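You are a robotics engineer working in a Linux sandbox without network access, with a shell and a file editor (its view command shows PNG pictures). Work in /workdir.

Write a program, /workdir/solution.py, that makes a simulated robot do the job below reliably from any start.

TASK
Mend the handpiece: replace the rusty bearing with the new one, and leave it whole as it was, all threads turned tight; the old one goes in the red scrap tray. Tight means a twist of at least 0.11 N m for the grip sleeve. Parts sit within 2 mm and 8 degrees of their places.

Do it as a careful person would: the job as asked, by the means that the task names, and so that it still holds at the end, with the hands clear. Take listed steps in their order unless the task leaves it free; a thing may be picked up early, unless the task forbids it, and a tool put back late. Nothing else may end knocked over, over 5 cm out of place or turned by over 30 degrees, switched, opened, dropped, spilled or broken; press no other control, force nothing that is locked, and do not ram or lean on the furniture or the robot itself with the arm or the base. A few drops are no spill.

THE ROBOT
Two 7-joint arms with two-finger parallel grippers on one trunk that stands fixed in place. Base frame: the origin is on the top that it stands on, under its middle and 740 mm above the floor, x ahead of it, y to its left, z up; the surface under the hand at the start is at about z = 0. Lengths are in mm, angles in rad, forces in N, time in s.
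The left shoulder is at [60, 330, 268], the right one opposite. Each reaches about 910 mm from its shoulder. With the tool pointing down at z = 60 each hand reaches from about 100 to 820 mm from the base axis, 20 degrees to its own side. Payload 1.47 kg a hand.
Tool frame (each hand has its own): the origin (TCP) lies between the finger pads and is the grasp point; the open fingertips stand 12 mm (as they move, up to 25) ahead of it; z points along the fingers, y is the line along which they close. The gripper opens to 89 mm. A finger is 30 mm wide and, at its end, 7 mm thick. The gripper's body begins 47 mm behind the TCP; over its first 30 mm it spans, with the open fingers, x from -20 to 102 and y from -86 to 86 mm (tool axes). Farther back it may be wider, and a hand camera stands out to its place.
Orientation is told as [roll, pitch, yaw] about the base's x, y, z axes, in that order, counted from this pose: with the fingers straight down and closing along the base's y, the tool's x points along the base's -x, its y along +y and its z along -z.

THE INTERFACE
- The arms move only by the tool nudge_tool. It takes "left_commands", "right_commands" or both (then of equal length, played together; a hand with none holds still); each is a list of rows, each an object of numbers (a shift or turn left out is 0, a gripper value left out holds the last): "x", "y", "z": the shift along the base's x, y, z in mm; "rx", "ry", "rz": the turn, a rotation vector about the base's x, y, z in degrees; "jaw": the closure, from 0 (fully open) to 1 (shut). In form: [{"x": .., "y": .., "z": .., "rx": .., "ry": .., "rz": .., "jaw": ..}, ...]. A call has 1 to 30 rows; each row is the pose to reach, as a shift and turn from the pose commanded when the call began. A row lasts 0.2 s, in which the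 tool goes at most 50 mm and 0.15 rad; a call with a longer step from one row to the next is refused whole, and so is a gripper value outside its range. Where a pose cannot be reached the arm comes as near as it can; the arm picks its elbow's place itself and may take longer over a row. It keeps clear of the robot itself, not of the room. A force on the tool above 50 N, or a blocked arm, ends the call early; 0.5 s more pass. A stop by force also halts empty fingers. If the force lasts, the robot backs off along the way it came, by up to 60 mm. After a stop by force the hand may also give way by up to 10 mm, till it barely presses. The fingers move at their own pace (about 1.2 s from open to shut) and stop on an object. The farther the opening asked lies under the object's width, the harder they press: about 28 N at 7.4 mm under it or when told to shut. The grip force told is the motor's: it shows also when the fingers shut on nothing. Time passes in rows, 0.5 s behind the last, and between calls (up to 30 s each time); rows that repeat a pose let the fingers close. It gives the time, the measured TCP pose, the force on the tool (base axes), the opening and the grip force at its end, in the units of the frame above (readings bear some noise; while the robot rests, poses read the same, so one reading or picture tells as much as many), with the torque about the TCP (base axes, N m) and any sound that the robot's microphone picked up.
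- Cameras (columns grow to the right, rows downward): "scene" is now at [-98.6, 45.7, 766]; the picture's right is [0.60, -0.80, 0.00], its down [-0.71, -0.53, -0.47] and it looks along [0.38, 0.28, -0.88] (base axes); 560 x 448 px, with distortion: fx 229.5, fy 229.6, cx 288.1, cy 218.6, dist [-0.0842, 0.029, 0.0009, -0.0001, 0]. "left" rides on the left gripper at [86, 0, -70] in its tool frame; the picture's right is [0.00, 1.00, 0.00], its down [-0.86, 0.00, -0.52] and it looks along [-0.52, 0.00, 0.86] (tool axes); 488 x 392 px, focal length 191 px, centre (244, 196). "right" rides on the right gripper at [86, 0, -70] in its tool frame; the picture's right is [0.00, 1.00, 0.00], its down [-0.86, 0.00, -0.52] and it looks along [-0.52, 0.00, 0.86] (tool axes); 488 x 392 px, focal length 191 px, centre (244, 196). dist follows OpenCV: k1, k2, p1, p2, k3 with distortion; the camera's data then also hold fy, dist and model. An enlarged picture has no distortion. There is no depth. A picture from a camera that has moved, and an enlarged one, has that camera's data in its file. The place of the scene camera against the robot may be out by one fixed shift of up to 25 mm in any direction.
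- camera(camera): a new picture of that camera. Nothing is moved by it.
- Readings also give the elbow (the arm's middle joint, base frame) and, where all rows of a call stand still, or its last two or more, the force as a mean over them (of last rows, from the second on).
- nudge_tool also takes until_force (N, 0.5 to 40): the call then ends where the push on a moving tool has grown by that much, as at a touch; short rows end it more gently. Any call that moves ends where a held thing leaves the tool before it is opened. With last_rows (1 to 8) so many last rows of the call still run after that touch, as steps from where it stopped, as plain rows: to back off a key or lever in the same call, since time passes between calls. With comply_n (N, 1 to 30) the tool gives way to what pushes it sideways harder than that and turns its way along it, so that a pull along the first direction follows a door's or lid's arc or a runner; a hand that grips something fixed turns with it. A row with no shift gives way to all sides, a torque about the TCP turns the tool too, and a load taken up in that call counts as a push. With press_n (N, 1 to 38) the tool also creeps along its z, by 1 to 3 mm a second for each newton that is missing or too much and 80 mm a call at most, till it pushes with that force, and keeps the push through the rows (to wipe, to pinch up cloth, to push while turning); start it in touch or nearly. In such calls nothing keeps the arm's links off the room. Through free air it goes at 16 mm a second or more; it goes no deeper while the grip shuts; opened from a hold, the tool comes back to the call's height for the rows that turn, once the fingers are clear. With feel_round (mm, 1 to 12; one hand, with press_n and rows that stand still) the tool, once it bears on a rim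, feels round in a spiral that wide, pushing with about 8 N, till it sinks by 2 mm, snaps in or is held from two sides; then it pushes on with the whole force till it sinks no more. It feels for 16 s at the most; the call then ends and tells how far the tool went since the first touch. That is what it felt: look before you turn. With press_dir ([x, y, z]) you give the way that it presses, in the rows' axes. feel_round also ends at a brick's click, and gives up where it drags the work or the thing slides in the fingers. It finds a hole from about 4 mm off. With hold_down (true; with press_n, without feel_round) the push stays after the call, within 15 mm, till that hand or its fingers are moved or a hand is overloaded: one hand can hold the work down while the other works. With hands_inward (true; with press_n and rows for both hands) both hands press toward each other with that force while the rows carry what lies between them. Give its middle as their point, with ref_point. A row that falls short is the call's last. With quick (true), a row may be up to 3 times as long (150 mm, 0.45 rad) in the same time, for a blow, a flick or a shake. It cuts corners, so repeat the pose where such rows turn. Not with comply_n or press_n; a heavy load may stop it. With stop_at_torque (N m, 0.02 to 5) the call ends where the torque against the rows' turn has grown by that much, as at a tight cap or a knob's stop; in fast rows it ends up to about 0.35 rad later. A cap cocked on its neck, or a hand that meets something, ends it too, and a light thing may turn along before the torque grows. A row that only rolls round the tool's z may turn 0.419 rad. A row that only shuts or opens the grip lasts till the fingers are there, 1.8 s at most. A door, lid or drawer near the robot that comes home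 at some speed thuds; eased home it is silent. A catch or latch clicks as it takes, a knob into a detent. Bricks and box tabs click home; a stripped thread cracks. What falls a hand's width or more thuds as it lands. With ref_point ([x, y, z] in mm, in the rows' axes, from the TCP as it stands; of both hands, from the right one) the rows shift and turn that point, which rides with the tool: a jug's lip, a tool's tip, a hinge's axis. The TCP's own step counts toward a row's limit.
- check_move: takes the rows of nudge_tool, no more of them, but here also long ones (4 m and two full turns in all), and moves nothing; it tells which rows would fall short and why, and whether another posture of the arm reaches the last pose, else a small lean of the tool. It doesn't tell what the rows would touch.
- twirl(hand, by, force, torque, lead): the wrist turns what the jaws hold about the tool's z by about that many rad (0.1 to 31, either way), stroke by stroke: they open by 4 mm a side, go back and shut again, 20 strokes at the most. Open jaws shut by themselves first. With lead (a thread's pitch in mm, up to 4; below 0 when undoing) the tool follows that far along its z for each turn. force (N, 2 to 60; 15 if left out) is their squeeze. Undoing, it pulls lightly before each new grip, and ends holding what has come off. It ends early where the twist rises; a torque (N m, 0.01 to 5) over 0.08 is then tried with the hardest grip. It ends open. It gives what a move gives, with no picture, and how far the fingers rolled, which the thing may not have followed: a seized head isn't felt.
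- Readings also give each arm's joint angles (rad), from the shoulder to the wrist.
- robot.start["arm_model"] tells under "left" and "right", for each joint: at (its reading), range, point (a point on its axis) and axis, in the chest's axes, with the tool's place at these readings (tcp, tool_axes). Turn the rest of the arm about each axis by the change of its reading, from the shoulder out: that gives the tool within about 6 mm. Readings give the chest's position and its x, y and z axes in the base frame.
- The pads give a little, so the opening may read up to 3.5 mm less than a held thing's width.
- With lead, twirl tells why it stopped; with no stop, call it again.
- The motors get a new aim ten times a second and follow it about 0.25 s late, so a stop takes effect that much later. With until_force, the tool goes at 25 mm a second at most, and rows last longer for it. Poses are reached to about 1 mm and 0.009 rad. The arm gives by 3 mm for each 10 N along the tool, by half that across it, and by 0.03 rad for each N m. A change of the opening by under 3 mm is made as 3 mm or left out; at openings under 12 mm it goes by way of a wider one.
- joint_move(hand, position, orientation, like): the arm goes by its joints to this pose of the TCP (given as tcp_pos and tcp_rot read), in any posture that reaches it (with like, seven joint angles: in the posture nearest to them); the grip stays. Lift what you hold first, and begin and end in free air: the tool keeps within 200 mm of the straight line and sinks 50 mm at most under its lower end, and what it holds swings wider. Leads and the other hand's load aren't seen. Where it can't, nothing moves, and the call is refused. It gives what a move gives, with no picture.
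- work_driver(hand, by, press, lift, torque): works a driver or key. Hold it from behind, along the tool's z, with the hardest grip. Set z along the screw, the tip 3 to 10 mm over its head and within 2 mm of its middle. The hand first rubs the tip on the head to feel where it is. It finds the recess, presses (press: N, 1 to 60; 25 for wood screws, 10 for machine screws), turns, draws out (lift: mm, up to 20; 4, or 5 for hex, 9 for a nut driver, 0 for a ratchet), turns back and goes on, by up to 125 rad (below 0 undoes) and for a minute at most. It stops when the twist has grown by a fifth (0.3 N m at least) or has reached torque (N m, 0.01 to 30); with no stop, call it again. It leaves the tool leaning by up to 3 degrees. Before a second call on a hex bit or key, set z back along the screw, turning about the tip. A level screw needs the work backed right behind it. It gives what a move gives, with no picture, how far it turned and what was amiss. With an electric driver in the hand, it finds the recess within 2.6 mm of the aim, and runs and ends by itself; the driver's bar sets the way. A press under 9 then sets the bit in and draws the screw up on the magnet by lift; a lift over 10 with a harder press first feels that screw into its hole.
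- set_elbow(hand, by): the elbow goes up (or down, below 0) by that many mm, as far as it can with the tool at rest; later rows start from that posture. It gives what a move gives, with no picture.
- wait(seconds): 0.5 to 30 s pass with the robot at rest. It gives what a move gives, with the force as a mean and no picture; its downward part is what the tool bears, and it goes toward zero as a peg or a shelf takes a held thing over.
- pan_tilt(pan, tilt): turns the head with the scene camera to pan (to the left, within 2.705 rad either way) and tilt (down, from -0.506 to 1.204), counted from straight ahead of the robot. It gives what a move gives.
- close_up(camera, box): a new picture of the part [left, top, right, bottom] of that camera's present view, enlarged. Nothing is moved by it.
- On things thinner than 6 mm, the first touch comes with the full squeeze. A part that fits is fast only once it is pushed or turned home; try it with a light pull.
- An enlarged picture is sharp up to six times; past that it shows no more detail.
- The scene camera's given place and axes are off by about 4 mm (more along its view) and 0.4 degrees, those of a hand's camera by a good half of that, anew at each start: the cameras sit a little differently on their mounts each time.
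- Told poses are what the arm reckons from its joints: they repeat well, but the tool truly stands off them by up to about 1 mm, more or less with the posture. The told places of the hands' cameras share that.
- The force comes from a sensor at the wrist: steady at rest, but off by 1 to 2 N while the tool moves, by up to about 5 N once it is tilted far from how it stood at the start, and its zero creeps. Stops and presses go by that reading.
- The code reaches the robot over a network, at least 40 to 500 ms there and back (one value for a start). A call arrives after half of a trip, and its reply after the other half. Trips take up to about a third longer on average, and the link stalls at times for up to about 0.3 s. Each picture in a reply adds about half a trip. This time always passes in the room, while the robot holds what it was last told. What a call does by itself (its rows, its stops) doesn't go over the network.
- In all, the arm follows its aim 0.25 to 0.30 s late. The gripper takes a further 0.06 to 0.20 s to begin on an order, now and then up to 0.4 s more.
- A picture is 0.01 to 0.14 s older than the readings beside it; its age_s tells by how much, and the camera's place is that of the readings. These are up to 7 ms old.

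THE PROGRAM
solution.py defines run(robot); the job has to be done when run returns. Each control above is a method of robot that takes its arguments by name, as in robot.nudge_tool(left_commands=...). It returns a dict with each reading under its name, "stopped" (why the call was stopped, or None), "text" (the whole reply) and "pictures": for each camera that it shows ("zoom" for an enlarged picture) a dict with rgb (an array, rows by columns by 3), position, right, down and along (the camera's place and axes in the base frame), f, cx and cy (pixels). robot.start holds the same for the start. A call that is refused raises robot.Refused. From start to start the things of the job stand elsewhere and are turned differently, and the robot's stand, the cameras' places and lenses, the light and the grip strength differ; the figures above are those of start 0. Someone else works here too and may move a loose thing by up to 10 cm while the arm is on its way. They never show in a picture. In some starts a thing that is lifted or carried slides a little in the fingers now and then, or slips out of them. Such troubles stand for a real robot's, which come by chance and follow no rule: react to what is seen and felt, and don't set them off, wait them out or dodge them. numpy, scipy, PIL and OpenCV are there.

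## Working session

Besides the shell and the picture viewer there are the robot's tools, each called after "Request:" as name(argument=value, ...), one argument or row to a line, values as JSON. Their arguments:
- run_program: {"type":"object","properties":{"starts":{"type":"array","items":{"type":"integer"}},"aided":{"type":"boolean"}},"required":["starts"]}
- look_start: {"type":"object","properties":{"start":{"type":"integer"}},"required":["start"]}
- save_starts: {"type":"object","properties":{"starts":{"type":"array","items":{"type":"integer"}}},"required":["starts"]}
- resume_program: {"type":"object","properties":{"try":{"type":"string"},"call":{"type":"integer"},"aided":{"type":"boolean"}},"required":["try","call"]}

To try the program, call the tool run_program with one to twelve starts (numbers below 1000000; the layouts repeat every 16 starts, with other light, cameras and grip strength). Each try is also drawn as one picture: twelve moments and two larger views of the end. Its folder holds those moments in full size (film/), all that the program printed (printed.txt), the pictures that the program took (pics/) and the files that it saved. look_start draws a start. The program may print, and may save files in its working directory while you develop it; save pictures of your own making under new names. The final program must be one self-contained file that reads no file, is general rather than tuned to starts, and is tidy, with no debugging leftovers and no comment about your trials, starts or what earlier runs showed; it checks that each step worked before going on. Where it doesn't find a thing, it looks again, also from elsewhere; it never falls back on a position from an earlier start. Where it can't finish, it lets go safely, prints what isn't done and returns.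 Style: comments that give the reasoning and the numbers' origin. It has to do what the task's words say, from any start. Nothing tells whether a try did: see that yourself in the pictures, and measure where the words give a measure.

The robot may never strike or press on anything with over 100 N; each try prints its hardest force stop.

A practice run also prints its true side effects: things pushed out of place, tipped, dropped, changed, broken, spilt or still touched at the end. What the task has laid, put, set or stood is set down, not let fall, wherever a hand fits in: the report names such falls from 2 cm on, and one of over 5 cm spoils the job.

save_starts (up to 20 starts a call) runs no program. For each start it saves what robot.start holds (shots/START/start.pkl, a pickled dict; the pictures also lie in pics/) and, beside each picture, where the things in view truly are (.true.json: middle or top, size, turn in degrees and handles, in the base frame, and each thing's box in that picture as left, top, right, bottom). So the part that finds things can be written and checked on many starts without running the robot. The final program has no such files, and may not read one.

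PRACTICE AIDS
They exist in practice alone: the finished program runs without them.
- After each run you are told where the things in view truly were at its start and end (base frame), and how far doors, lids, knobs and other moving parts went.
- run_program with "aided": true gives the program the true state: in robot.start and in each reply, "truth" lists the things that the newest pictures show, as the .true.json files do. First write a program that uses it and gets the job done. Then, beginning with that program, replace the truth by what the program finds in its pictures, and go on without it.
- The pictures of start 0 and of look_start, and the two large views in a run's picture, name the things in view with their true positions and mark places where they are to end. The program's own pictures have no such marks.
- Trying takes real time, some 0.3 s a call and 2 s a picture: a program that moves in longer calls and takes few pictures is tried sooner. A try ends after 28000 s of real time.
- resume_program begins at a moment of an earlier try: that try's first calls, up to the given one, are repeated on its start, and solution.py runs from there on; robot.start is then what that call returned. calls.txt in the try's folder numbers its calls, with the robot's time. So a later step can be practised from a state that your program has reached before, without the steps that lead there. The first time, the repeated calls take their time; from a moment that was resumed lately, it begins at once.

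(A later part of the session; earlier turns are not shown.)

```bash
cd /workdir && sed -n 300,600p src/g_steps.py; cat src/z_run.py; cat dev/build.sh dev/footer.py dev/lg.sh dev/dg.sh
```

```text
            arm.move(arm.aim, turn(-0.005 * UP) @ arm.aim_tool, rest=2, loaded=True)
            twist = max(twist, arm.twist - zero)
            trace.append('%.3f:%.2f' % (bearing_of(arm.tool), arm.twist - zero))  #DEV
            if twist > 0.155:
                break
        LOG('twist', ' '.join(trace))
        self.release()
        if twist < 0.135:
            raise Trouble('the grip sleeve is not tight')

    def snap_on(self):
        """Press the cap home with the shut fingertips: that takes more than the pads can hold."""
        arm, tool = self.arm, self.work_tool()
        above = at(self.axis, SPINDLE_TOP + 8 + FINGERTIP)
        arm.move(above, tool)
        arm.fingers(0)
        arm.settle(above)
        self.unloaded = arm.force.copy()
        self.touch(SPINDLE_TOP + FINGERTIP - 2, step=1.0)
        self.ease(-4, 42)
        snapped = arm.heard('snap')
        LOG('pressed', arm.tcp[2] - SPINDLE_TOP - FINGERTIP, snapped)
        arm.move(above, step=3, loaded=True)
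        arm.fingers(CAP.width + 14)
        if not snapped:    # it may have been home already: try it with a light pull
            self.take(CAP, at(self.axis, CAP.seat), tool)
            loose = self.ease(1.5, 4.5)
            self.lower(CAP.seat, step=0.6)
            self.release()
            if loose:
                raise Trouble('the dust cap does not snap home')

    # ---- on the bench, the board and the tray ----

    def set_down(self, place, tool):
        """Lower the held part onto the ground at a place, and let it go."""
        part = self.held
        self.descend(place + 30 * UP - tool @ self.in_hand.origin, tool)
        if self.laying is None:
            self.see_held()
        self.carry_to(at(place, max(self.foot()[2] - 8, place[2] + 12)), tool)
        # A bearing is held above the fingertips, which then touch first.
        tips = self.foot()[2] - (self.arm.tcp + HAND @ tool.T)[:, 2].min()
        ground = place[2] + max(tips, 0)
        met = self.lower(ground - 6, step=1.0)
        LOG('set down', part.name, met, ground)
        if met is None or met > ground + 8:
            raise Trouble('the %s did not meet its ground' % part.name)
        if tips > -0.5:
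            self.arm.move(self.arm.aim + 1.0 * UP)
        self.release()
        self.parked[part] = place

    def park(self, spot, tool):
        """Put the held part on a spot of the bench."""
        self.carry_over(spot, tool)
        try:
            self.set_down(spot, tool)
        except Trouble:
            self.avoid(spot)
            raise

    def park_bur(self):
        """Stand the held bur in the block on the board."""
        place, tool = self.go_over('board', BUR_BLOCK, 70, self.held_lean())
        if self.arm.strain(at(place, 70), tool) > 10:
            self.put_on(BUR)
            raise Trouble('the bur needs another grip to reach its block')
        self.see_held()
        self.descend(at(place, BLOCK_TOP + 15) - tool @ self.in_hand.origin, tool)
        place = self.see_block()(BUR_BLOCK)
        self.see_held()
        self.feel_in(at(place, BLOCK_TOP - 2), tool, 2.5, 0)
        met = self.lower(BOARD_TOP - 7, step=1.0)
        LOG('bur in block', met)
        if met is None or met > BOARD_TOP + 6:
            raise Trouble('the bur did not go into its block')
        self.release()
        self.on_board[BUR] = HOMES[BUR]

    def scrap(self):
        """Lay the held bearing into the tray, and see that it lies there."""
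        place, tool = self.go_over('tray', np.zeros(3), TRAY_FLOOR + FINGERTIP)
        self.set_down(at(place, TRAY_FLOOR), tool)
        self.scrapped = True
        self.arm.move(self.arm.aim + 30 * UP, rest=1)
        if self.see_standing(OLD, at(place, TRAY_FLOOR), 14) is None:
            self.lose(OLD, place)

    def put_away(self):
        part = self.held
        if part is OLD:
            self.scrap()
        elif part and self.laying is not None:
            self.in_hand.origin[0] = 0    # it is not the foot that goes on the spot, but what the pads hold
            self.park(*self.choose_spot(part, self.laying, across=True))
            self.lose(part, self.parked[part])
        elif part is BUR:
            self.park_bur()
        elif part:
            self.park(*self.choose_spot(part, self.held_lean()))

    def come_to_part(self, part):
        """Bring the open hand close over a part on the board or on the bench.

        Returns the tool's axes for gripping it, and its foot, or None if it is no longer there.
        """
        arm = self.arm
        if part in self.on_board:
            offset = self.on_board[part]
            place, tool = self.go_over('board', offset, offset[2] + part.lead)
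        else:
            place = self.parked[part]
            self.travel(place, self.stance(place + part.lead * UP))
            if self.see_standing(part, place, 7) is None:
                return None, None
            gaps = self.see_around(place).gaps([(*place[:2], part.shape.radius + 3, place[2] + part.shape.height)])
            tool = self.stance(place + part.lead * UP, bearing_of(arm.aim_tool), gaps=gaps)
            self.travel(place, tool)
        arm.fingers(part.width + 14)
        self.descend(place + (part.shape.height + 20) * UP - tool @ PADS, tool)
        foot = self.see_standing(part, place, 7)
        if part is BUR and foot is not None:    # the block tells its place better than its thin shank does
            foot = self.see_block()(HOMES[BUR])
        return tool, foot

    def fetch(self, part):
        """Pick up a part that stands on the board or on the bench."""
        arm = self.arm
        tool, foot = self.come_to_part(part)
        self.lose(part, self.loose()[part])
        if foot is None:
            raise Trouble('the %s is not where it was' % part.name)
        # The lowest corner of the fingertips stays 1 mm above the ground.
        self.take(part, foot, tool, max(part.lead, self.ground(foot) + 1 + FINGERTIP + 15 * abs(tool[2, 0]) - foot[2]))
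        arm.move(arm.aim + 26 * UP, step=3, until_force=8)

    # ---- parts that have slipped from the fingers, or have been moved ----

    def plan_grip(self, part, pose):
        """How to take a loose part: the TCP's place, the tool's axes, and whether nothing else lies close to it."""
        axis, half, radius = pose.axes[:, 2], part.shape.height / 2, part.shape.radius
        handle = pose(part.handle * UP)
        place = at(handle, self.ground(handle) + FINGERTIP)
        spine = pose(np.outer(np.linspace(-half, half, 12), UP))
        self.rise()
        gaps = self.see_around(place).gaps([(x, y, radius + 1, z + radius) for x, y, z in spine])
        lonely = gaps(spine).min() > radius + 10
        if abs(axis[2]) > 0.9:
            return place, self.stance(place, gaps=gaps), lonely
        # With its top toward the camera a part can be stood up, and a plain ring either way round.
        # Any other grip serves to bring it into the open. The wrist rolls 2.95 rad either way at most.
        choices = []
        for step in range(32):
            askew = step * math.pi / 16
            roll = wrap(math.atan2(axis[1], axis[0]) + askew - self.arm.polar(place)[0])
            if step == 0 or (step == 16 and part in (COLLAR, OLD, NEW)):
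                choices.append((np.clip(roll, -2.95, 2.95), 45))
            elif abs(roll) < 2.6 and (abs(math.sin(askew)) < 0.6 or not part.long):
                choices.append((roll, -15 * abs(math.sin(askew))))
        return place, self.best_tool(place, choices, gaps=gaps), lonely

    def take_fallen(self, part, pose, place, tool):
        """Pinch a part with the fingertips just off the ground."""
        arm, axis, lean = self.arm, pose.axes[:, 2], lean_of(tool)
        opening = part.width + 9 + (26 if part.long else 5) * abs(axis @ tool[:, 1])
        low = place[2] - FINGERTIP - (tool @ [15, 0, FINGERTIP])[2]    # the TCP's height when they touch
        # It is held near the fingertips' lowest corner: now if the hand leans, else when it is tipped over.
        # If a finger lands on something, try farther along.
        for shift in (8, 11) if lean > 0.1 else (0, -8, 8) if part.long else (-8, 0, 8):
            start = place - tool @ [shift, 0, FINGERTIP - 4]
            self.travel(start, tool)
            arm.fingers(opening)
            self.descend(at(start, low + 35), tool)
            if self.touch(low + 4, step=3, force=4) is None and self.touch(low - 6) is not None:
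                break
        else:
            raise self.barring('the fingers do not come down beside the %s' % part.name)
        LOG('tips', arm.tcp[2] - low, 'shift', shift)
        # The fingertips come forward by about 1 mm as they shut from the sleeve's width.
        arm.move(arm.aim + (1.8 if part is SLEEVE else 0.8) * UP, rest=1)
        self.grip(part, pose(-part.shape.height / 2 * UP), axis, 2.0 if part.long else 8.5)    # a ring may be askew
        self.laying = lean
        arm.move(arm.aim + 26 * UP, step=3, until_force=8)

    def recover(self, part):
        """Find a lost part and get it upright again: on the spindle, on the board or on the bench."""
        self.arm.look()  #DEV
        if apart(self.lost_at, self.axis) < 30:
            self.come_to_handpiece(part)
            if self.see_on_spindle(part) is not None:
                return self.mounted.append(part)
        if part in HOMES and apart(self.lost_at, self.board(HOMES[part])) < 30:
            self.on_board[part] = HOMES[part]
            if self.come_to_part(part)[1] is not None:
                return
            del self.on_board[part]
        for moves in range(9):
            pose = self.search_for(part, self.lost_at)
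            axis, ground, self.lost_at = pose.axes[:, 2], self.ground(pose.origin), at(pose.origin, 0)
            place, tool, lonely = self.plan_grip(part, pose)
            in_the_open, stands, plumb = lonely or moves > 0, axis[2] > 0.9, lean_of(tool) < 0.1
            if part is OLD:    # if it has fallen into the tray, try once to lift it and set it down as it should be
                done, self.scrapped = self.scrapped and ground == TRAY_FLOOR, ground == TRAY_FLOOR
            else:
                done = stands and (part.long or (in_the_open and plumb))
            if done:
                self.parked[part] = at(pose.origin, ground)
                return
            self.take_fallen(part, pose, place, tool)
            squared, ahead = abs(self.arm.holding - part.width) < 1, axis @ tool[:, 0]
            LOG('fallen', part.name, 'lonely', lonely, 'plumb', plumb, 'squared', squared, 'ahead', ahead)
            if part.long and in_the_open and ahead > 0.9:    # it stands best on the spindle; a level hand reaches that
                self.put_on(part)
                return self.rise()
            if plumb and squared and not (part.long or stands) and (part is not CAP or ahead > -0.3):
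                self.laying = TIP_OVER
            self.put_away()
            if not self.lost(part):
                return
        raise Trouble('the %s could not be stood up' % part.name)

    # ---- the order of work ----

    def remove(self, part):
        self.put_away()
        if self.lost(part):
            self.recover(part)
        if part in self.mounted and part in (CAP, SLEEVE, COLLAR):
            spot, tool = self.choose_spot(part)
            self.take_off(part)
            self.park(spot, tool)
        elif part in self.mounted:
            self.take_off(part)
        self.put_away()
        if self.lost(part):
            raise Trouble('the %s is not where it was put' % part.name)

    def install(self, part):
        self.put_away()    # a part that would not go on is set down for a fresh grip
        if self.lost(part):
            self.recover(part)
        if part not in self.mounted:
            self.fetch(part)
            self.put_on(part)
        self.seat(part)

    def persist(self, step, *arguments):
        """Do a step; after a trouble, get clear and do it again from what is then found."""
        for attempts_left in range(5, -1, -1):
            LOG('==== step', step.__name__, *[a.name for a in arguments], attempts_left)
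            try:
                return step(*arguments)
            except Trouble as trouble:
                LOG('TROUBLE', trouble)
                self.note_drop()
                self.arm.look()  #DEV
                if not attempts_left or not self.arm:
                    raise
                self.rise()

    def get_clear(self):
        """Put down what is still held, and take the hand up and away."""
        for step in (self.put_away, self.rise, lambda: self.rise(400)):
            try:
                step()
            except Trouble as trouble:
                print('While getting clear:', trouble)
                self.note_drop()

    def work(self):
        steps = [('find the handpiece, the parts board and the scrap tray', self.survey),
                 ('measure the camera', self.measure_camera)]
        steps += [('take off the ' + part.name, self.remove, part) for part in (BUR, CAP, SLEEVE, COLLAR, OLD)]
        steps += [('fit the ' + part.name, self.install, part) for part in (NEW, COLLAR, SLEEVE, CAP, BUR)]
        steps = RESUME(self, steps)  #DEV
        try:
            while steps:
                KEEP(self, steps)  #DEV
                self.persist(*steps[0][1:])
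                steps.pop(0)
            print('Done: the new bearing is in, the handpiece is whole and tight, the old bearing is in the tray.')
        except Trouble as trouble:
            print('Stopped: %s. Not done: %s.' % (trouble, '; '.join(step[0] for step in steps)))
        if self.arm:
            self.get_clear()


def run(robot):
    Job(robot).work()
#!/bin/sh
# build.sh [extra files]: solution.py = src + dev hooks + extra
cd /workdir; cat src/[a-z]_*.py dev/footer.py "$@" dev/tail.py > solution.py; python3 -m pyflakes solution.py 2>/dev/null | grep -v redefin; python3 -m py_compile solution.py

# ---- development hooks ----
import pickle as _pk, time as _tm
_n = [0]
_log = open('log.txt', 'w')
def LOG(*a):
    _log.write(' '.join(str(np.round(x, 2).tolist()) if isinstance(x, (np.ndarray, float, np.floating)) else str(x) for x in a) + '\n'); _log.flush()
_vinit = View.__init__
def _vi(self, picture, arm):
    _vinit(self, picture, arm)
    _n[0] += 1; self.id = _n[0]
    d = {k: picture[k] for k in ('position', 'right', 'down', 'along', 'f', 'cx', 'cy')}
    d.update(png=cv2.imencode('.png', np.asarray(picture['rgb'], np.uint8))[1], pose=(arm.tcp, arm.tool), w=arm.opening, mount=arm.mount.copy(), lens=(arm.lens, arm.lens_axes))
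    _pk.dump(d, open('v%03d.pkl' % _n[0], 'wb'))
    LOG('view', _n[0])
View.__init__ = _vi
_read = Arm.read
def _rd(self, reply):
    _read(self, reply)
    txt = [l for l in reply.get('text', '').split('\n') if l.strip() and 'joints allow' not in l and 'force on the tool changed' not in l and not l.startswith(('time_s', 'left_', 'right_', 'chest', 'head pan'))]
    if not reply.get('pictures'):
        LOG('  %s t%.0f c%d' % (self.side[0], reply['time_s'], _calls[0]), self.tcp, 'b%.0f' % math.degrees(math.atan2(self.tool[1, 0], self.tool[0, 0])), 'tilt', (1000*self.tool[:2, 2]).round(), 'F', self.force, 'q137', np.array(self.joints)[[0, 2, 6]].round(1), 'w', self.opening, ' | '.join(txt)[:400])
    return reply
Arm.read = _rd
_truth = {}
def _tr(reply):
    out = []
    for t in reply.get('truth') or []:
        v = (tuple(t.get('centre', t.get('top', ()))), t.get('tilt'))
        if _truth.get(t['name']) != v: out.append('%s %s tilt %s' % (t['name'], list(map(int, v[0])), v[1]))
        _truth[t['name']] = v
    if out: LOG('   TRUE', '; '.join(out))
class _Spy:
    def __init__(s, r): s._r = r; s.n = 0; _tr(r.start)
    def __getattr__(s, k):
        f = getattr(s._r, k)
        if not callable(f) or k == 'Refused': return f
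        def g(**kw):
            rep = f(**kw); s.n += 1; _calls[0] = s.n; _tr(rep); return rep
        return g
_calls = [0]
_fit = fit; _refine = refine; _depth = [0]; _fits = []
def _keep(views, pieces, pose):
    names = {id(v): k for k, v in globals().items() if isinstance(v, (Turned, Slab))}
    _fits.append(([getattr(v, 'id', 0) for v in views], [(names.get(id(s)), o) for s, o in pieces], pose.origin.copy(), pose.axes.copy(), pose.match))
    _pk.dump(_fits, open('fits.pkl', 'wb'))
def fit(view, pieces, pose, span):
    _depth[0] += 1
    try: r = _fit(view, pieces, pose, span)
    finally: _depth[0] -= 1
    _keep([view], pieces, r); return r
def refine(views, pieces, *a, **k):
    r = _refine(views, pieces, *a, **k)
    if not _depth[0]: _keep(views, pieces, r[0])
    return r

_PARTS = {p.name: p for p in (BUR, CAP, SLEEVE, COLLAR, OLD, NEW)}
class _P(_pk.Pickler):
    def persistent_id(s, o):
        if isinstance(o, Part): return ('part', o.name)
        if isinstance(o, _Spy): return ('robot',)
        if isinstance(o, (Pose, Plan, Arm)): return ('obj', type(o).__name__, id(o), {k: v for k, v in o.__dict__.items() if k != 'reply'})
def KEEP(job, steps):
    with open('state_%02d.pkl' % len(steps), 'wb') as f: _P(f).dump(job.__dict__)
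    LOG('#### state', len(steps), 'call', _calls[0], steps[0][0])
_FROM = None
def RESUME(job, steps):
    return steps if _FROM is None else steps[-int(_FROM[-6:-4]):]
_jinit = Job.__init__
def _ji(self, robot):
    if _FROM is None: return _jinit(self, robot)
    made = {}
    class U(_pk.Unpickler):
        def persistent_load(s, p):
            if p[0] == 'part': return _PARTS[p[1]]
            if p[0] == 'robot': return robot
            if p[2] not in made:
                o = made[p[2]] = object.__new__(globals()[p[1]]); o.__dict__.update(p[3])
            return made[p[2]]
    self.__dict__.update(U(open(_FROM, 'rb')).load())
    self.arm.reply = {'stopped': None, 'text': ''}
Job.__init__ = _ji
_ji2 = Job.__init__
def _ji3(self, robot):
    _ji2(self, robot)
    if _FROM and 'back' not in self.__dict__: self.back = self.axis[0] + 214; self.lost_at = None
    for a in self.arms: a.__dict__.setdefault('holding', 0.0)
Job.__init__ = _ji3
_ji8 = Job.__init__
def _ji9(self, robot):
    _ji8(self, robot)
    self.__dict__.setdefault('barred', []); self.__dict__.setdefault('laying', None); self.__dict__.setdefault('scrapped', False)
    for a in self.arms: a.__dict__.setdefault('spare', 5.0)
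    for p in (self.stand, self.board, self.tray):
        if p is not None: p.__dict__.setdefault('frame', p.axes); p.__dict__.setdefault('tilt', 0.0)
Job.__init__ = _ji9
#!/bin/sh
# lg.sh run [width] [T]: the log without plain moves (T: with truth)
grep -v '^  [lr] t.*w [0-9.]* $' /workdir/runs/$1/log.txt | grep -v "^   TRUE${3:+XX}" | grep -v '^  File\|^    \|^Traceback' | awk '/^view/{v=$2; next} {print (/^  /?"":"v" v " ") $0}' | cut -c1-${2:-300}
#!/bin/sh
# dg.sh RUN: digest of drops and recoveries
python3 - "$1" <<'P'
import sys,re
v=0; last={}
for l in open('/workdir/runs/%s/log.txt'%sys.argv[1]):
    l=l.rstrip()
    if l.startswith('view '): v=l.split()[1]
    elif l.startswith('   TRUE'):
        for m in re.finditer(r'([a-z ]+) (\[.*?\]) tilt (\w+)',l[7:]): last[m.group(1).strip()]=m.group(2)+' t'+m.group(3)
    elif l.startswith('RESTING'):
        name=l[8:l.index(' [')]; m=re.match(r'RESTING (.*?) (\[.*?\]) (\[.*?\]) ([-\d.]+)',l)
        print('v'+v,'REST',name,[round(x) for x in eval(m.group(2))],m.group(3),m.group(4),'TRUE',last.get({'bur':'trimming bur','collar':'brass collar'}.get(name,name)))
    elif l.startswith(('@@','fallen','TROUBLE','Trace','EXC')) or 'Error' in l: print('v%s'%v,l[:130])
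    elif 'passed its limit' in l or 'blocked' in l or 'out of reach' in l: print('   !!',l[:60],l[l.find('|'):][:130])
P
```

```bash
cd /workdir && ls runs | tail -15; grep -n "" runs/045_start49/log.txt | sed -n '1,140p' | cut -c1-260
```

```text
044_start50
044_start52
044_start54
044_start55
044_start57
044_start59
044_start61
045_start49
045_start51
045_start53
045_start56
045_start58
045_start60
045_start62
045_start63
1:   TRUE new bearing [214, 292, 21] tilt 0; trimming bur [265, 172, 169] tilt 0; grip sleeve [265, 172, 118] tilt 0; dust cap [265, 172, 156] tilt 0; scrap [187, 152, 4] tilt None; yellow lower cast [249, -57, 17] tilt 0
2:@@ will drop ['dust cap', 'collar']
3:#### state 12 call 0 find the handpiece, the parts board and the scrap tray
4:==== step survey 5
5:  l t4 c1 [125.7, 704.9, 449.6] b80 tilt [3.0, -1.0] F [0.2, -0.1, -0.2] q137 [-1.3, -0.1, 0.0] w 88.8 
6:   TRUE red scrap tray [187, 152, 10] tilt 0; handpiece leaflet [586, 170, 133] tilt 0; parts board [221, 266, 13] tilt 0
7:  r t5 c2 [300.1, 99.8, 400.1] b180 tilt [-343.0, 1.0] F [0.0, -1.1, -0.5] q137 [0.8, 0.1, -2.2] w 88.8 
8:  r t6 c3 [299.8, 99.9, 399.8] b180 tilt [-343.0, 3.0] F [0.3, -0.9, 0.0] q137 [0.8, 0.1, -2.2] w 88.8 
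9:view 1
10:view 2
11:holder [556.0, 12.0, 0.0] 0.48 [572.83, 23.08, 0.0] 0.14
12:view 3
13:holder [266.0, 172.0, 0.0] 0.35 [263.96, 174.26, 0.0] 0.66
14:board [220.0, 270.0, 0.0] 0.79
15:tray [184.0, 156.0, 0.0] 0.86
16:view 4
17:board fits [0.15, 0.17, 0.73, 0.22]
18:#### state 11 call 7 measure the camera
19:==== step measure_camera 5
20:  r t14 c8 [125.7, -704.3, 450.4] b-80 tilt [-2.0, -0.0] F [0.3, -0.7, -0.1] q137 [-1.3, -0.0, 0.0] w 88.8 
21:  l t17 c9 [263.8, 173.9, 399.7] b-37 tilt [2.0, -4.0] F [0.3, 0.0, 0.1] q137 [0.6, 0.0, -0.0] w 88.8 
22:   TRUE upper articulator frame [403, -100, 10] tilt 0; black mounting plate [250, -152, 7] tilt 0
23:  l t21 c10 [264.5, 174.4, 260.3] b-152 tilt [3.0, 4.0] F [0.2, -0.1, -0.3] q137 [1.2, -0.4, -1.7] w 88.8 
24:  l t22 c11 [264.5, 174.4, 260.3] b-152 tilt [3.0, 4.0] F [0.2, -0.1, -0.3] q137 [1.2, -0.4, -1.7] w 69.9 
25:view 5
26:first [265.65, 173.07, 0.0] 0.71
27:  l t24 c13 [265.5, 173.6, 204.9] b-152 tilt [2.0, 1.0] F [-0.1, 0.0, -0.3] q137 [1.2, -0.5, -1.7] w 69.9 
28:  l t25 c14 [265.4, 173.6, 205.3] b-152 tilt [4.0, 0.0] F [-0.1, -0.1, -0.2] q137 [1.2, -0.5, -1.7] w 69.9 
29:view 6
30:  l t27 c16 [265.5, 173.3, 164.7] b-106 tilt [3.0, 3.0] F [0.1, 0.4, -0.6] q137 [1.0, -0.3, -1.0] w 69.9 
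31:  l t28 c17 [265.5, 173.2, 165.0] b-106 tilt [5.0, 2.0] F [0.1, 0.5, -0.8] q137 [1.0, -0.3, -1.0] w 69.9 
32:view 7
33:  l t30 c19 [265.4, 172.9, 240.4] b-60 tilt [3.0, 5.0] F [0.1, 0.1, -0.8] q137 [0.8, -0.1, -0.3] w 69.9 
34:  l t32 c20 [265.5, 172.7, 240.5] b-60 tilt [3.0, 5.0] F [0.0, 0.1, -0.3] q137 [0.8, -0.1, -0.3] w 69.9 
35:view 8
36:  l t34 c22 [265.6, 172.8, 205.1] b-15 tilt [1.0, 2.0] F [0.2, 0.2, -0.1] q137 [0.6, 0.0, 0.4] w 69.9 
37:  l t35 c23 [265.7, 173.1, 205.3] b-15 tilt [2.0, -1.0] F [0.3, 0.2, -0.4] q137 [0.6, 0.0, 0.4] w 69.9 
38:view 9
39:  l t37 c25 [265.6, 173.2, 164.7] b31 tilt [-5.0, 5.0] F [0.2, 0.4, -0.3] q137 [0.4, 0.2, 1.1] w 69.9 
40:  l t38 c26 [265.6, 173.0, 165.1] b31 tilt [-4.0, 3.0] F [0.1, 0.2, -0.4] q137 [0.4, 0.2, 1.1] w 69.9 
41:view 10
42:  l t40 c28 [265.4, 173.2, 240.3] b77 tilt [3.0, -1.0] F [0.2, 0.4, -0.5] q137 [0.2, 0.3, 1.7] w 69.9 
43:  l t41 c29 [265.5, 173.2, 239.9] b77 tilt [3.0, -1.0] F [0.1, 0.4, -0.3] q137 [0.2, 0.3, 1.7] w 69.9 
44:view 11
45:fits [[265.59, 172.86, 0.77], [264.59, 173.14, 0.71], [263.9, 172.76, 0.72], [263.8, 171.92, 0.72], [264.24, 171.12, 0.76], [264.82, 170.86, 0.73]]
46:mount [264.78, 172.02, 1.18, -0.38, -0.17] [264.55, 172.02, -0.04] [1.48, 0.04] 0.75 [0.59, -0.55, -0.12] [-1.38, 3.13, 0.11]
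47:#### state 10 call 30 take off the bur
48:==== step remove bur 5
49:stance [238.35, 261.92, 70.0] 1.84 0.0 -3.68 30.0 30
50:stance [264.79, 172.02, 120.0] 0.0 -0.0 -0.0 30.0 30
51:  l t51 c31 [264.5, 172.0, 237.4] b-38 tilt [1.0, 1.0] F [0.5, -0.2, -0.3] q137 [0.7, -0.1, 0.1] w 69.9 
52:  l t52 c32 [264.3, 172.3, 238.4] b-38 tilt [1.0, 1.0] F [0.5, -0.1, -0.3] q137 [0.7, -0.1, 0.1] w 19.2 
53:  l t53 c33 [264.4, 171.8, 222.5] b-38 tilt [1.0, 1.0] F [0.3, -0.1, -0.4] q137 [0.7, -0.1, 0.1] w 19.2 
54:view 12
55:axis [-0.14, 0.12, 0.0] 0.7
56:stance [264.64, 172.15, 120.0] 0.0 -0.0 -0.0 30.0 30
57:view 13
58:height bur [-0.0, -0.01, 142.71] 0.64
59:  l t55 c36 [264.4, 171.7, 222.7] b-38 tilt [1.0, 1.0] F [0.2, 0.0, -0.4] q137 [0.7, -0.1, 0.1] w 19.2 
60:  l t56 c37 [264.4, 171.7, 222.7] b-38 tilt [1.0, 1.0] F [0.2, 0.0, -0.4] q137 [0.7, -0.1, 0.1] w 19.2 
61:  l t57 c38 [264.4, 171.7, 222.7] b-38 tilt [1.0, 1.0] F [0.1, -0.1, -0.5] q137 [0.7, -0.1, 0.1] w 19.2 
62:  l t58 c39 [264.8, 173.2, 221.7] b-38 tilt [1.0, 1.0] F [0.1, 0.0, -0.3] q137 [0.7, -0.1, 0.0] w 19.2 
63:  l t61 c40 [265.1, 172.8, 197.1] b-38 tilt [1.0, 1.0] F [0.5, 0.0, -0.4] q137 [0.7, -0.1, 0.0] w 19.2 
64:   TRUE trimming bur [265, 172, 169] tilt 1
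65:  l t62 c41 [265.1, 172.8, 197.1] b-38 tilt [1.0, 1.0] F [0.4, 0.1, -0.5] q137 [0.7, -0.1, 0.0] w 4.9 
66:   TRUE trimming bur [265, 172, 170] tilt 1
67:  l t63 c42 [265.2, 172.5, 198.1] b-38 tilt [1.0, 1.0] F [0.4, 0.1, -0.5] q137 [0.7, -0.1, 0.0] w 4.9 
68:   TRUE trimming bur [265, 172, 172] tilt 1
69:  l t64 c43 [265.1, 172.8, 199.9] b-38 tilt [1.0, 1.0] F [0.3, 0.1, -0.5] q137 [0.7, -0.1, 0.0] w 4.9 
70:ease 0.0 197.1:-0.1(0) 198.1:-0.1(0) 199.9:-0.1(0)
71:   TRUE trimming bur [265, 172, 190] tilt 1
72:  l t67 c44 [264.8, 172.8, 217.7] b-38 tilt [1.0, 1.0] F [0.4, -0.1, -0.4] q137 [0.7, -0.1, 0.0] w 5.7 
73:   TRUE trimming bur [265, 173, 202] tilt 1
74:  l t68 c45 [264.5, 173.1, 229.9] b-38 tilt [1.0, 1.0] F [0.5, 0.1, -0.5] q137 [0.8, -0.1, 0.1] w 5.7 
75:stance [238.35, 261.92, 70.0] 1.84 0.0 -3.68 30.0 30
76:   TRUE trimming bur [265, 172, 210] tilt 1
77:  l t68 c46 [264.7, 172.6, 238.1] b-38 tilt [1.0, 1.0] F [0.2, 0.1, -0.3] q137 [0.8, -0.1, 0.1] w 5.7 
78:   TRUE trimming bur [239, 262, 210] tilt 2
79:  l t73 c47 [238.1, 261.1, 238.2] b85 tilt [2.0, -0.0] F [0.2, -0.1, -0.4] q137 [0.1, 0.2, 1.6] w 5.1 
80:   TRUE trimming bur [239, 261, 210] tilt 2
81:  l t74 c48 [238.2, 260.9, 238.1] b85 tilt [2.0, -0.0] F [0.4, -0.2, -0.4] q137 [0.1, 0.2, 1.6] w 5.1 
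82:view 14
83:board again [220.35, 267.92, 0.0] 0.83
84:view 15
85:board fits [0.14, 0.21, 0.76, 0.16]
86:view 16
87:held bur [0.04, 1.25, 54.34] 0.79 was [0.04, 0.0, 54.1]
88:   TRUE trimming bur [239, 259, 210] tilt 2
89:  l t77 c52 [238.1, 259.3, 238.0] b85 tilt [2.0, -0.0] F [0.2, -0.1, -0.7] q137 [0.1, 0.2, 1.6] w 5.1 
90:   TRUE trimming bur [239, 259, 82] tilt 2
91:  l t79 c53 [238.0, 259.1, 109.8] b85 tilt [2.0, -0.0] F [0.3, 0.2, -0.6] q137 [0.1, 0.3, 1.6] w 5.1 
92:   TRUE trimming bur [239, 259, 67] tilt 2
93:  l t80 c54 [238.4, 259.2, 94.9] b85 tilt [2.0, -0.0] F [0.4, 0.0, -0.5] q137 [0.2, 0.3, 1.6] w 5.1 
94:view 17
95:block [0.38, 0.24, 0.0] 0.52
96:view 18
97:held bur [0.04, 1.15, 54.27] 0.73 was [0.04, 1.25, 54.34]
98:   TRUE trimming bur [240, 259, 56] tilt 2
99:  l t82 c57 [239.3, 258.8, 83.5] b85 tilt [2.0, -0.0] F [0.1, 0.2, -0.3] q137 [0.2, 0.3, 1.6] w 5.1 
100:   TRUE trimming bur [239, 260, 56] tilt 2
101:  l t83 c58 [238.5, 259.9, 83.7] b85 tilt [2.0, -0.0] F [0.3, -0.2, -0.4] q137 [0.2, 0.3, 1.6] w 5.1 
102:  l t84 c59 [238.5, 259.9, 83.7] b85 tilt [2.0, -0.0] F [0.1, 0.1, -0.5] q137 [0.2, 0.3, 1.6] w 5.1 
103:   TRUE trimming bur [240, 259, 56] tilt 2
104:  l t85 c60 [239.1, 258.8, 83.6] b85 tilt [2.0, -0.0] F [0.3, 0.1, -0.4] q137 [0.2, 0.3, 1.6] w 5.1 
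105:   TRUE trimming bur [240, 259, 50] tilt 2
106:  l t88 c61 [239.1, 258.9, 77.7] b85 tilt [2.0, -0.0] F [0.2, 0.1, -0.4] q137 [0.1, 0.4, 1.6] w 5.1 left hand out of reach, approached as far as the arm can: row 16 (row 16: the arm would meet the robot's body; short by 4.0 mm and 0.0 rad)
107:entry bur [0.0, 0.0, 0.0] 23.43
108:   TRUE trimming bur [240, 259, 54] tilt 2
109:  l t89 c62 [238.9, 259.1, 81.4] b85 tilt [2.0, -0.0] F [0.3, 0.0, -0.6] q137 [0.1, 0.4, 1.6] w 5.1 
110:   TRUE trimming bur [239, 259, 53] tilt 2
111:  l t90 c63 [238.8, 259.2, 81.3] b85 tilt [2.0, -0.0] F [0.3, 0.0, -0.5] q137 [0.1, 0.4, 1.6] w 5.1 
112:view 19
113:held bur [0.04, 1.28, 54.33] 0.72 was [0.04, 1.15, 54.27]
114:   TRUE trimming bur [240, 262, 55] tilt 2
115:  l t92 c65 [239.3, 261.7, 83.2] b85 tilt [2.0, -0.0] F [0.2, 0.1, -0.6] q137 [0.1, 0.4, 1.6] w 5.1 
116:  l t92 c66 [239.2, 261.8, 83.1] b85 tilt [2.0, -0.0] F [0.3, 0.0, -0.6] q137 [0.1, 0.4, 1.6] w 5.1 
117:   TRUE trimming bur [239, 263, 55] tilt 2
118:  l t94 c67 [238.7, 262.6, 83.1] b85 tilt [2.0, -0.0] F [0.5, -0.1, -0.6] q137 [0.1, 0.4, 1.6] w 5.1 
119:  l t95 c68 [238.7, 262.6, 83.2] b85 tilt [2.0, -0.0] F [0.4, -0.1, -0.4] q137 [0.1, 0.4, 1.6] w 5.1 
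120:   TRUE trimming bur [239, 262, 52] tilt 2
121:  l t97 c69 [238.2, 261.7, 80.0] b85 tilt [2.0, -0.0] F [0.2, -0.2, 0.1] q137 [0.1, 0.4, 1.6] w 5.1 
122:entry bur [0.24, 2.49, 0.0] 25.67
123:   TRUE trimming bur [239, 262, 56] tilt 1
124:  l t98 c70 [238.5, 261.5, 83.6] b85 tilt [-11.0, 1.0] F [0.2, 0.0, -0.5] q137 [0.1, 0.4, 1.6] w 5.1 
125:  l t99 c71 [238.4, 261.6, 83.3] b85 tilt [-11.0, 3.0] F [0.1, -0.1, -0.6] q137 [0.1, 0.4, 1.6] w 5.1 
126:view 20
127:held bur [0.04, 1.35, 54.33] 0.7 was [0.04, 1.28, 54.33]
128:   TRUE trimming bur [238, 262, 56] tilt 1
129:  l t100 c73 [237.4, 261.3, 83.5] b85 tilt [-11.0, 3.0] F [0.2, -0.1, -0.3] q137 [0.1, 0.4, 1.6] w 5.1 
130:   TRUE trimming bur [237, 261, 55] tilt 2
131:  l t101 c74 [236.7, 260.9, 83.2] b84 tilt [2.0, -0.0] F [0.0, -0.2, -0.6] q137 [0.1, 0.4, 1.6] w 5.1 
132:  l t103 c75 [236.8, 260.7, 83.3] b84 tilt [2.0, -0.0] F [0.1, -0.2, -0.7] q137 [0.1, 0.4, 1.6] w 5.1 left hand out of reach, approached as far as the arm can: row 6 (row 6: the arm would meet the robot's body; short by 3.0 mm and 0.0 rad)
133:entry bur [-2.04, 1.44, 0.0] 28.97
134:   TRUE trimming bur [237, 261, 59] tilt 2
135:  l t103 c76 [236.4, 260.8, 86.9] b84 tilt [2.0, -0.0] F [0.5, 0.3, -0.5] q137 [0.1, 0.4, 1.6] w 5.1 
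136:  l t104 c77 [236.4, 260.8, 86.9] b84 tilt [2.0, -0.0] F [0.5, 0.2, -0.4] q137 [0.1, 0.4, 1.6] w 5.1 
137:view 21
138:held bur [0.04, 1.01, 54.3] 0.62 was [0.04, 1.35, 54.33]
139:   TRUE trimming bur [237, 259, 55] tilt 2
140:  l t106 c79 [236.6, 258.2, 83.1] b85 tilt [2.0, -0.0] F [0.3, 0.2, -0.5] q137 [0.1, 0.4, 1.6] w 5.1 
```

```bash
cd /workdir && grep -n "" runs/045_start49/log.txt | grep -v TRUE | sed -n '105,260p' | cut -c1-240 | grep -v "^[0-9]*:view" | awk 'NR%2==1 || /reach|TROUBLE|stance|step/' | head -120
```

```text
131:  l t101 c74 [236.7, 260.9, 83.2] b84 tilt [2.0, -0.0] F [0.0, -0.2, -0.6] q137 [0.1, 0.4, 1.6] w 5.1 
132:  l t103 c75 [236.8, 260.7, 83.3] b84 tilt [2.0, -0.0] F [0.1, -0.2, -0.7] q137 [0.1, 0.4, 1.6] w 5.1 left hand out of reach, approached as far as the arm can: row 6 (row 6: the arm would meet the robot's body; short by 3.0 mm and 0.0 r
133:entry bur [-2.04, 1.44, 0.0] 28.97
136:  l t104 c77 [236.4, 260.8, 86.9] b84 tilt [2.0, -0.0] F [0.5, 0.2, -0.4] q137 [0.1, 0.4, 1.6] w 5.1 
140:  l t106 c79 [236.6, 258.2, 83.1] b85 tilt [2.0, -0.0] F [0.3, 0.2, -0.5] q137 [0.1, 0.4, 1.6] w 5.1 
142:  l t108 c80 [236.5, 258.3, 80.8] b85 tilt [2.0, -0.0] F [0.5, 0.1, -0.3] q137 [0.1, 0.4, 1.6] w 5.1 left hand out of reach, approached as far as the arm can: row 10 (row 10: the arm would meet the robot's body; short by 3.0 mm and 0.0 
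143:entry bur [-2.27, -1.05, 0.0] 26.5
146:  l t110 c82 [236.2, 258.4, 83.9] b85 tilt [2.0, -0.0] F [0.2, 0.1, -0.2] q137 [0.1, 0.4, 1.6] w 5.1 
150:  l t111 c84 [238.3, 257.1, 83.2] b85 tilt [2.0, -0.0] F [0.2, 0.1, -0.2] q137 [0.1, 0.4, 1.6] w 5.1 
153:entry bur [-0.22, -2.49, 0.0] 25.44
156:  l t117 c87 [238.5, 257.0, 83.8] b85 tilt [-5.0, 0.0] F [0.2, -0.1, -0.5] q137 [1.0, -0.8, 2.4] w 5.1 
160:  l t118 c89 [240.2, 258.3, 83.7] b85 tilt [-5.0, 0.0] F [0.2, 0.2, -0.9] q137 [1.0, -0.8, 2.4] w 5.1 
164:  l t120 c91 [241.4, 257.6, 83.6] b85 tilt [7.0, -1.0] F [0.3, -0.1, -0.5] q137 [1.0, -0.8, 2.4] w 5.1 
168:  l t123 c93 [240.9, 257.7, 80.0] b85 tilt [-5.0, 0.0] F [0.1, -0.1, -0.1] q137 [1.0, -0.8, 2.4] w 5.1 
171:  l t124 c94 [240.6, 257.7, 84.3] b85 tilt [-5.0, 0.0] F [0.4, 0.0, -0.4] q137 [1.0, -0.8, 2.4] w 5.1 
174:held bur [0.04, 0.97, 54.32] 0.65 was [0.04, 1.25, 54.27]
177:  l t127 c98 [241.3, 260.5, 83.3] b85 tilt [7.0, -1.0] F [0.2, 0.1, -0.5] q137 [0.9, -0.8, 2.4] w 5.1 
180:entry bur [2.26, 1.07, 0.0] 25.39
183:  l t131 c101 [241.0, 260.5, 83.9] b84 tilt [-0.0, -5.0] F [0.2, -0.3, -0.6] q137 [0.9, -0.8, 2.4] w 5.1 
187:  l t132 c103 [239.0, 263.5, 83.8] b84 tilt [-7.0, 3.0] F [0.4, -0.2, -0.8] q137 [0.9, -0.8, 2.4] w 5.1 
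191:  l t134 c105 [239.8, 263.8, 83.9] b84 tilt [1.0, 7.0] F [0.5, -0.3, -0.4] q137 [0.9, -0.8, 2.4] w 5.1 
194:  l t138 c107 [240.0, 264.3, 80.0] b84 tilt [-2.0, -5.0] F [0.2, 0.4, 0.3] q137 [0.9, -0.8, 2.4] w 5.1 
197:  l t138 c108 [239.8, 264.1, 84.4] b84 tilt [-2.0, -5.0] F [0.4, 0.1, -0.9] q137 [0.9, -0.8, 2.4] w 5.1 
200:held bur [0.04, 1.11, 54.3] 0.69 was [0.04, 1.09, 54.33]
204:  l t142 c112 [236.9, 263.2, 83.1] b85 tilt [5.0, -0.0] F [0.4, 0.1, -0.4] q137 [0.9, -0.8, 2.4] w 5.1 
208:  l t145 c114 [236.2, 263.4, 79.8] b84 tilt [5.0, -0.0] F [0.1, -0.1, 0.5] q137 [0.9, -0.8, 2.4] w 5.1 
211:  l t146 c115 [235.8, 263.6, 83.8] b84 tilt [5.0, -0.0] F [0.1, -0.2, -0.5] q137 [0.9, -0.8, 2.4] w 5.1 
214:held bur [0.04, 1.29, 54.32] 0.77 was [0.04, 1.11, 54.3]
217:  l t149 c119 [233.9, 261.1, 83.2] b84 tilt [-7.0, 2.0] F [0.3, 0.0, -0.3] q137 [0.9, -0.8, 2.4] w 5.1 
220:  l t151 c121 [234.2, 261.4, 83.2] b84 tilt [5.0, -0.0] F [0.3, 0.0, -0.5] q137 [0.9, -0.8, 2.4] w 5.1 
223:entry bur [-4.59, 1.98, 0.0] 25.59
227:  l t156 c124 [234.1, 261.3, 84.0] b85 tilt [-5.0, 2.0] F [0.4, 0.1, -0.7] q137 [0.9, -0.8, 2.4] w 5.1 
231:  l t157 c126 [233.4, 258.3, 83.8] b84 tilt [-5.0, 2.0] F [0.6, -0.1, -0.4] q137 [0.9, -0.8, 2.4] w 5.1 
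233:  l t159 c128 [233.5, 258.4, 83.8] b85 tilt [-5.0, 2.0] F [0.7, -0.2, -0.5] q137 [0.9, -0.8, 2.4] w 5.1 
237:  l t162 c130 [234.3, 258.1, 79.9] b84 tilt [-0.0, -5.0] F [0.2, 0.0, 0.0] q137 [0.9, -0.8, 2.4] w 5.1 
240:  l t163 c131 [234.2, 258.1, 84.2] b85 tilt [-1.0, -7.0] F [0.4, -0.1, -0.2] q137 [0.9, -0.8, 2.4] w 5.1 
244:held bur [0.04, 1.1, 54.28] 0.71 was [0.04, 1.16, 54.5]
248:  l t167 c135 [235.8, 255.6, 79.9] b84 tilt [0.0, 0.0] F [0.4, 0.0, -0.3] q137 [0.9, -0.8, 2.4] w 5.1 
251:  l t168 c136 [235.9, 255.6, 84.2] b84 tilt [0.0, 2.0] F [0.4, -0.4, -0.5] q137 [0.9, -0.8, 2.4] w 5.1 
254:held bur [0.04, 1.11, 54.35] 0.71 was [0.04, 1.1, 54.28]
257:  l t171 c140 [237.8, 254.7, 83.7] b85 tilt [0.0, 0.0] F [0.6, -0.2, -0.4] q137 [0.9, -0.8, 2.4] w 5.1 
261:  l t174 c142 [238.8, 254.6, 83.4] b84 tilt [0.0, 0.0] F [0.5, 0.0, -0.6] q137 [0.9, -0.8, 2.4] w 5.1 
264:entry bur [-0.43, -4.98, 0.0] 25.45
267:  l t178 c145 [238.8, 254.5, 83.7] b84 tilt [0.0, 0.0] F [0.2, -0.5, -0.5] q137 [0.9, -0.8, 2.4] w 5.1 
271:  l t179 c147 [240.6, 254.8, 83.7] b84 tilt [0.0, 2.0] F [0.2, -0.3, -0.5] q137 [0.9, -0.8, 2.4] w 5.1 
275:  l t181 c149 [242.3, 254.8, 83.5] b84 tilt [0.0, 0.0] F [0.4, -0.1, -0.4] q137 [0.9, -0.8, 2.4] w 5.1 
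279:  l t184 c151 [242.1, 255.5, 79.8] b84 tilt [0.0, 0.0] F [0.4, 0.1, 0.2] q137 [0.9, -0.8, 2.4] w 5.1 
282:  l t185 c152 [241.4, 255.1, 83.7] b85 tilt [0.0, 0.0] F [0.3, 0.0, -0.7] q137 [0.9, -0.8, 2.4] w 5.1 
285:held bur [0.04, 0.91, 54.3] 0.67 was [0.04, 1.01, 54.32]
289:  l t188 c156 [243.6, 256.4, 83.4] b84 tilt [0.0, 0.0] F [0.3, 0.1, -0.5] q137 [0.9, -0.8, 2.4] w 5.1 
293:  l t191 c158 [243.8, 257.7, 79.8] b84 tilt [0.0, 2.0] F [0.1, 0.0, 0.3] q137 [0.9, -0.8, 2.4] w 5.1 
296:  l t192 c159 [243.3, 257.7, 83.4] b84 tilt [0.0, 0.0] F [0.3, 0.1, -0.4] q137 [0.9, -0.8, 2.4] w 5.1 
299:held bur [0.04, 0.92, 54.29] 0.65 was [0.04, 0.91, 54.3]
303:  l t195 c163 [243.5, 260.6, 83.6] b84 tilt [0.0, 0.0] F [0.4, 0.1, -0.4] q137 [0.9, -0.8, 2.4] w 5.1 
306:  l t197 c165 [244.2, 261.1, 83.3] b84 tilt [0.0, 0.0] F [0.3, 0.1, -0.5] q137 [0.9, -0.8, 2.4] w 5.1 
309:entry bur [4.87, 1.15, 0.0] 25.61
312:  l t201 c168 [244.4, 260.5, 83.8] b84 tilt [0.0, 0.0] F [0.4, 0.1, -0.4] q137 [0.9, -0.8, 2.4] w 5.1 
316:  l t202 c170 [241.6, 262.9, 83.1] b85 tilt [0.0, 0.0] F [0.5, 0.4, -0.3] q137 [0.9, -0.8, 2.3] w 5.1 
318:  l t204 c172 [241.5, 262.9, 83.1] b84 tilt [0.0, 0.0] F [0.4, 0.1, -0.5] q137 [0.9, -0.8, 2.3] w 5.1 
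322:  l t208 c174 [243.4, 263.0, 79.9] b84 tilt [0.0, 0.0] F [0.1, 0.3, -0.2] q137 [0.9, -0.8, 2.3] w 5.1 
325:  l t209 c175 [242.3, 262.7, 83.6] b84 tilt [0.0, 0.0] F [0.0, -0.1, -0.2] q137 [0.9, -0.8, 2.3] w 5.1 
328:held bur [0.04, 0.75, 54.37] 0.66 was [0.04, 1.01, 54.32]
329:TROUBLE the bur does not find its way in
332:  l t212 c179 [242.3, 263.4, 239.0] b84 tilt [0.0, 0.0] F [0.5, -0.3, -0.2] q137 [1.0, -0.4, 2.3] w 5.1 
333:==== step remove bur 4
334:stance [239.97, 259.28, 70.0] 1.84 0.0 -3.68 -291.18 -58.24
337:  l t214 c181 [240.1, 259.1, 237.0] b84 tilt [0.0, 0.0] F [0.0, -0.2, -0.5] q137 [1.0, -0.4, 2.3] w 5.1 
341:board fits [0.15, 0.2, 0.77, 0.16]
342:stance [264.64, 172.15, 120.0] 0.0 0.0 -0.0 30.0 30
344:  l t220 c184 [264.5, 171.9, 230.6] b-38 tilt [-4.0, -2.0] F [-0.1, -0.2, -0.4] q137 [1.8, -0.8, 0.8] w 5.1 
347:held bur [0.04, 1.43, 55.48] 0.71 was [0.04, 0.75, 54.37]
351:  l t224 c188 [265.3, 173.8, 231.7] b-38 tilt [1.0, 6.0] F [0.2, -0.3, -0.4] q137 [1.8, -0.8, 0.8] w 5.1 
353:  l t226 c190 [265.3, 173.8, 231.6] b-38 tilt [1.0, 6.0] F [0.1, -0.2, -0.4] q137 [1.8, -0.8, 0.8] w 5.1 
```

```bash
cd /workdir && grep -l "out of reach" runs/04[2-5]*/log.txt | while read f; do echo $f $(grep -c "out of reach" $f); grep "out of reach" $f | head -3 | cut -c1-330 | sed 's/left hand out of reach, approached as far as the arm can//; s/right hand out of reach, approached as far as the arm can//; s/tilt.*q137/q/'; done
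```

```text
runs/042_start2/log.txt 5
  l t217 c118 [113.6, -126.7, 237.8] b-105 q [0.9, 0.6, -0.4] w 22.1 : row 3 (row 3: the arm would meet the other arm; short by 8.0 mm and 0.052 rad)
  l t240 c132 [112.0, -126.4, 238.2] b-104 q [0.9, 0.6, -0.4] w 22.1 : row 3 (row 3: the arm would meet the other arm; short by 10.0 mm and 0.07 rad)
  l t262 c146 [112.8, -127.4, 237.7] b-105 q [0.9, 0.6, -0.4] w 22.1 : row 3 (row 3: the arm would meet the other arm; short by 8.0 mm and 0.052 rad)
runs/042_start9/log.txt 6
  l t598 c321 [-4.5, 269.1, 237.7] b-125 q [2.7, -0.3, 0.4] w 26.7 : row 12 (row 12: the arm would meet the robot's body; short by 6.0 mm and 0.105 rad)
  l t600 c324 [-4.1, 269.4, 237.5] b-125 q [2.7, -0.2, 0.4] w 26.7 : row 1 (row 1: the arm would meet the robot's body; short by 6.0 mm and 0.105 rad)
  l t603 c327 [-4.3, 269.3, 237.6] b-125 q [2.7, -0.2, 0.4] w 26.7 : row 1 (row 1: the arm would meet the robot's body; short by 7.0 mm and 0.105 rad)
runs/043_start41/log.txt 1
  l t958 c435 [90.8, 179.5, 102.3] b-69 q [1.0, 0.4, -0.2] w 18.9 : row 1 (row 1: the arm would meet the robot's body; short by 4.0 mm and 0.0 rad)
runs/044_start52/log.txt 2
  l t3501 c1115 [-106.9, 360.5, 221.2] b84 q [-1.1, -0.5, 0.0] w 0.0 : row 1 (row 1: the arm would meet the robot's body; short by 9.0 mm and 0.0 rad)
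  l t3536 c1126 [-98.9, 357.0, 237.8] b-122 q [-1.1, -0.5, 2.7] w 0.0 : row 3 (row 3: the arm would meet the robot's body; short by 2.0 mm and 0.052 rad)
runs/044_start57/log.txt 1
  l t883 c435 [88.9, 179.0, 99.6] b-123 q [1.2, 0.4, -0.9] w 18.7 : row 2 (row 2: the arm would meet the robot's body; short by 5.0 mm and 0.0 rad)
runs/045_start49/log.txt 3
  l t88 c61 [239.1, 258.9, 77.7] b85 q [0.1, 0.4, 1.6] w 5.1 : row 16 (row 16: the arm would meet the robot's body; short by 4.0 mm and 0.0 rad)
  l t103 c75 [236.8, 260.7, 83.3] b84 q [0.1, 0.4, 1.6] w 5.1 : row 6 (row 6: the arm would meet the robot's body; short by 3.0 mm and 0.0 rad)
  l t108 c80 [236.5, 258.3, 80.8] b85 q [0.1, 0.4, 1.6] w 5.1 : row 10 (row 10: the arm would meet the robot's body; short by 3.0 mm and 0.0 rad)
runs/045_start56/log.txt 2
  l t1028 c480 [222.0, 282.9, 48.8] b-31 q [2.5, -1.6, -1.2] w 28.9 : row 10 (row 10: the arm would meet the robot's body; short by 5.0 mm and 0.0 rad)
  l t1040 c487 [220.2, 284.5, 54.7] b-31 q [2.4, -1.7, -1.2] w 28.9 : row 8 (row 8: the arm would meet the robot's body; short by 6.0 mm and 0.0 rad)
runs/045_start63/log.txt 1
  l t6134 c1743 [366.1, -208.3, 373.7] b25 q [1.2, -1.3, 1.3] w 0.0 : row 6 (row 6: the arm is stretched; short by 27.0 mm and 0.0 rad) | hardest press of base, trunk or arm so far: 117 N | stops so far: 5
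```

```bash
cd /workdir && cp solution.py /tmp/sol_hook.py && cat > solution.py <<'E'
import numpy as np
def show(tag, r):
    print(tag, r['left_tcp_pos'], np.round(r['left_joint angles'],2), r['left_elbow'], r['time_s'], [l for l in r['text'].split('\n') if l.strip() and not l.startswith(('time_s','left_','right_','chest','head'))])
def chk(robot):
    for dz in (-5,-10,-20,-30,-45):
        r = robot.check_move(left_commands=[{'z':dz*k/5} for k in range(1,6)])
        print('   ',dz, r['text'][:300].replace('\n',' | '))
def run(robot):
    r = robot.wait(seconds=0.5); show('now', r)
    print(robot.start.get('arm_model'))
    chk(robot)
    r = robot.set_elbow(hand='left', by=100); show('elbow up', r)
    chk(robot)
    r = robot.set_elbow(hand='left', by=-20); show('elbow down', r)
    chk(robot)
    r = robot.set_elbow(hand='left', by=-30); show('elbow down', r)
    chk(robot)
    r = robot.set_elbow(hand='left', by=200); show('elbow up', r)
    chk(robot)
E
```

```text
(no output)
```

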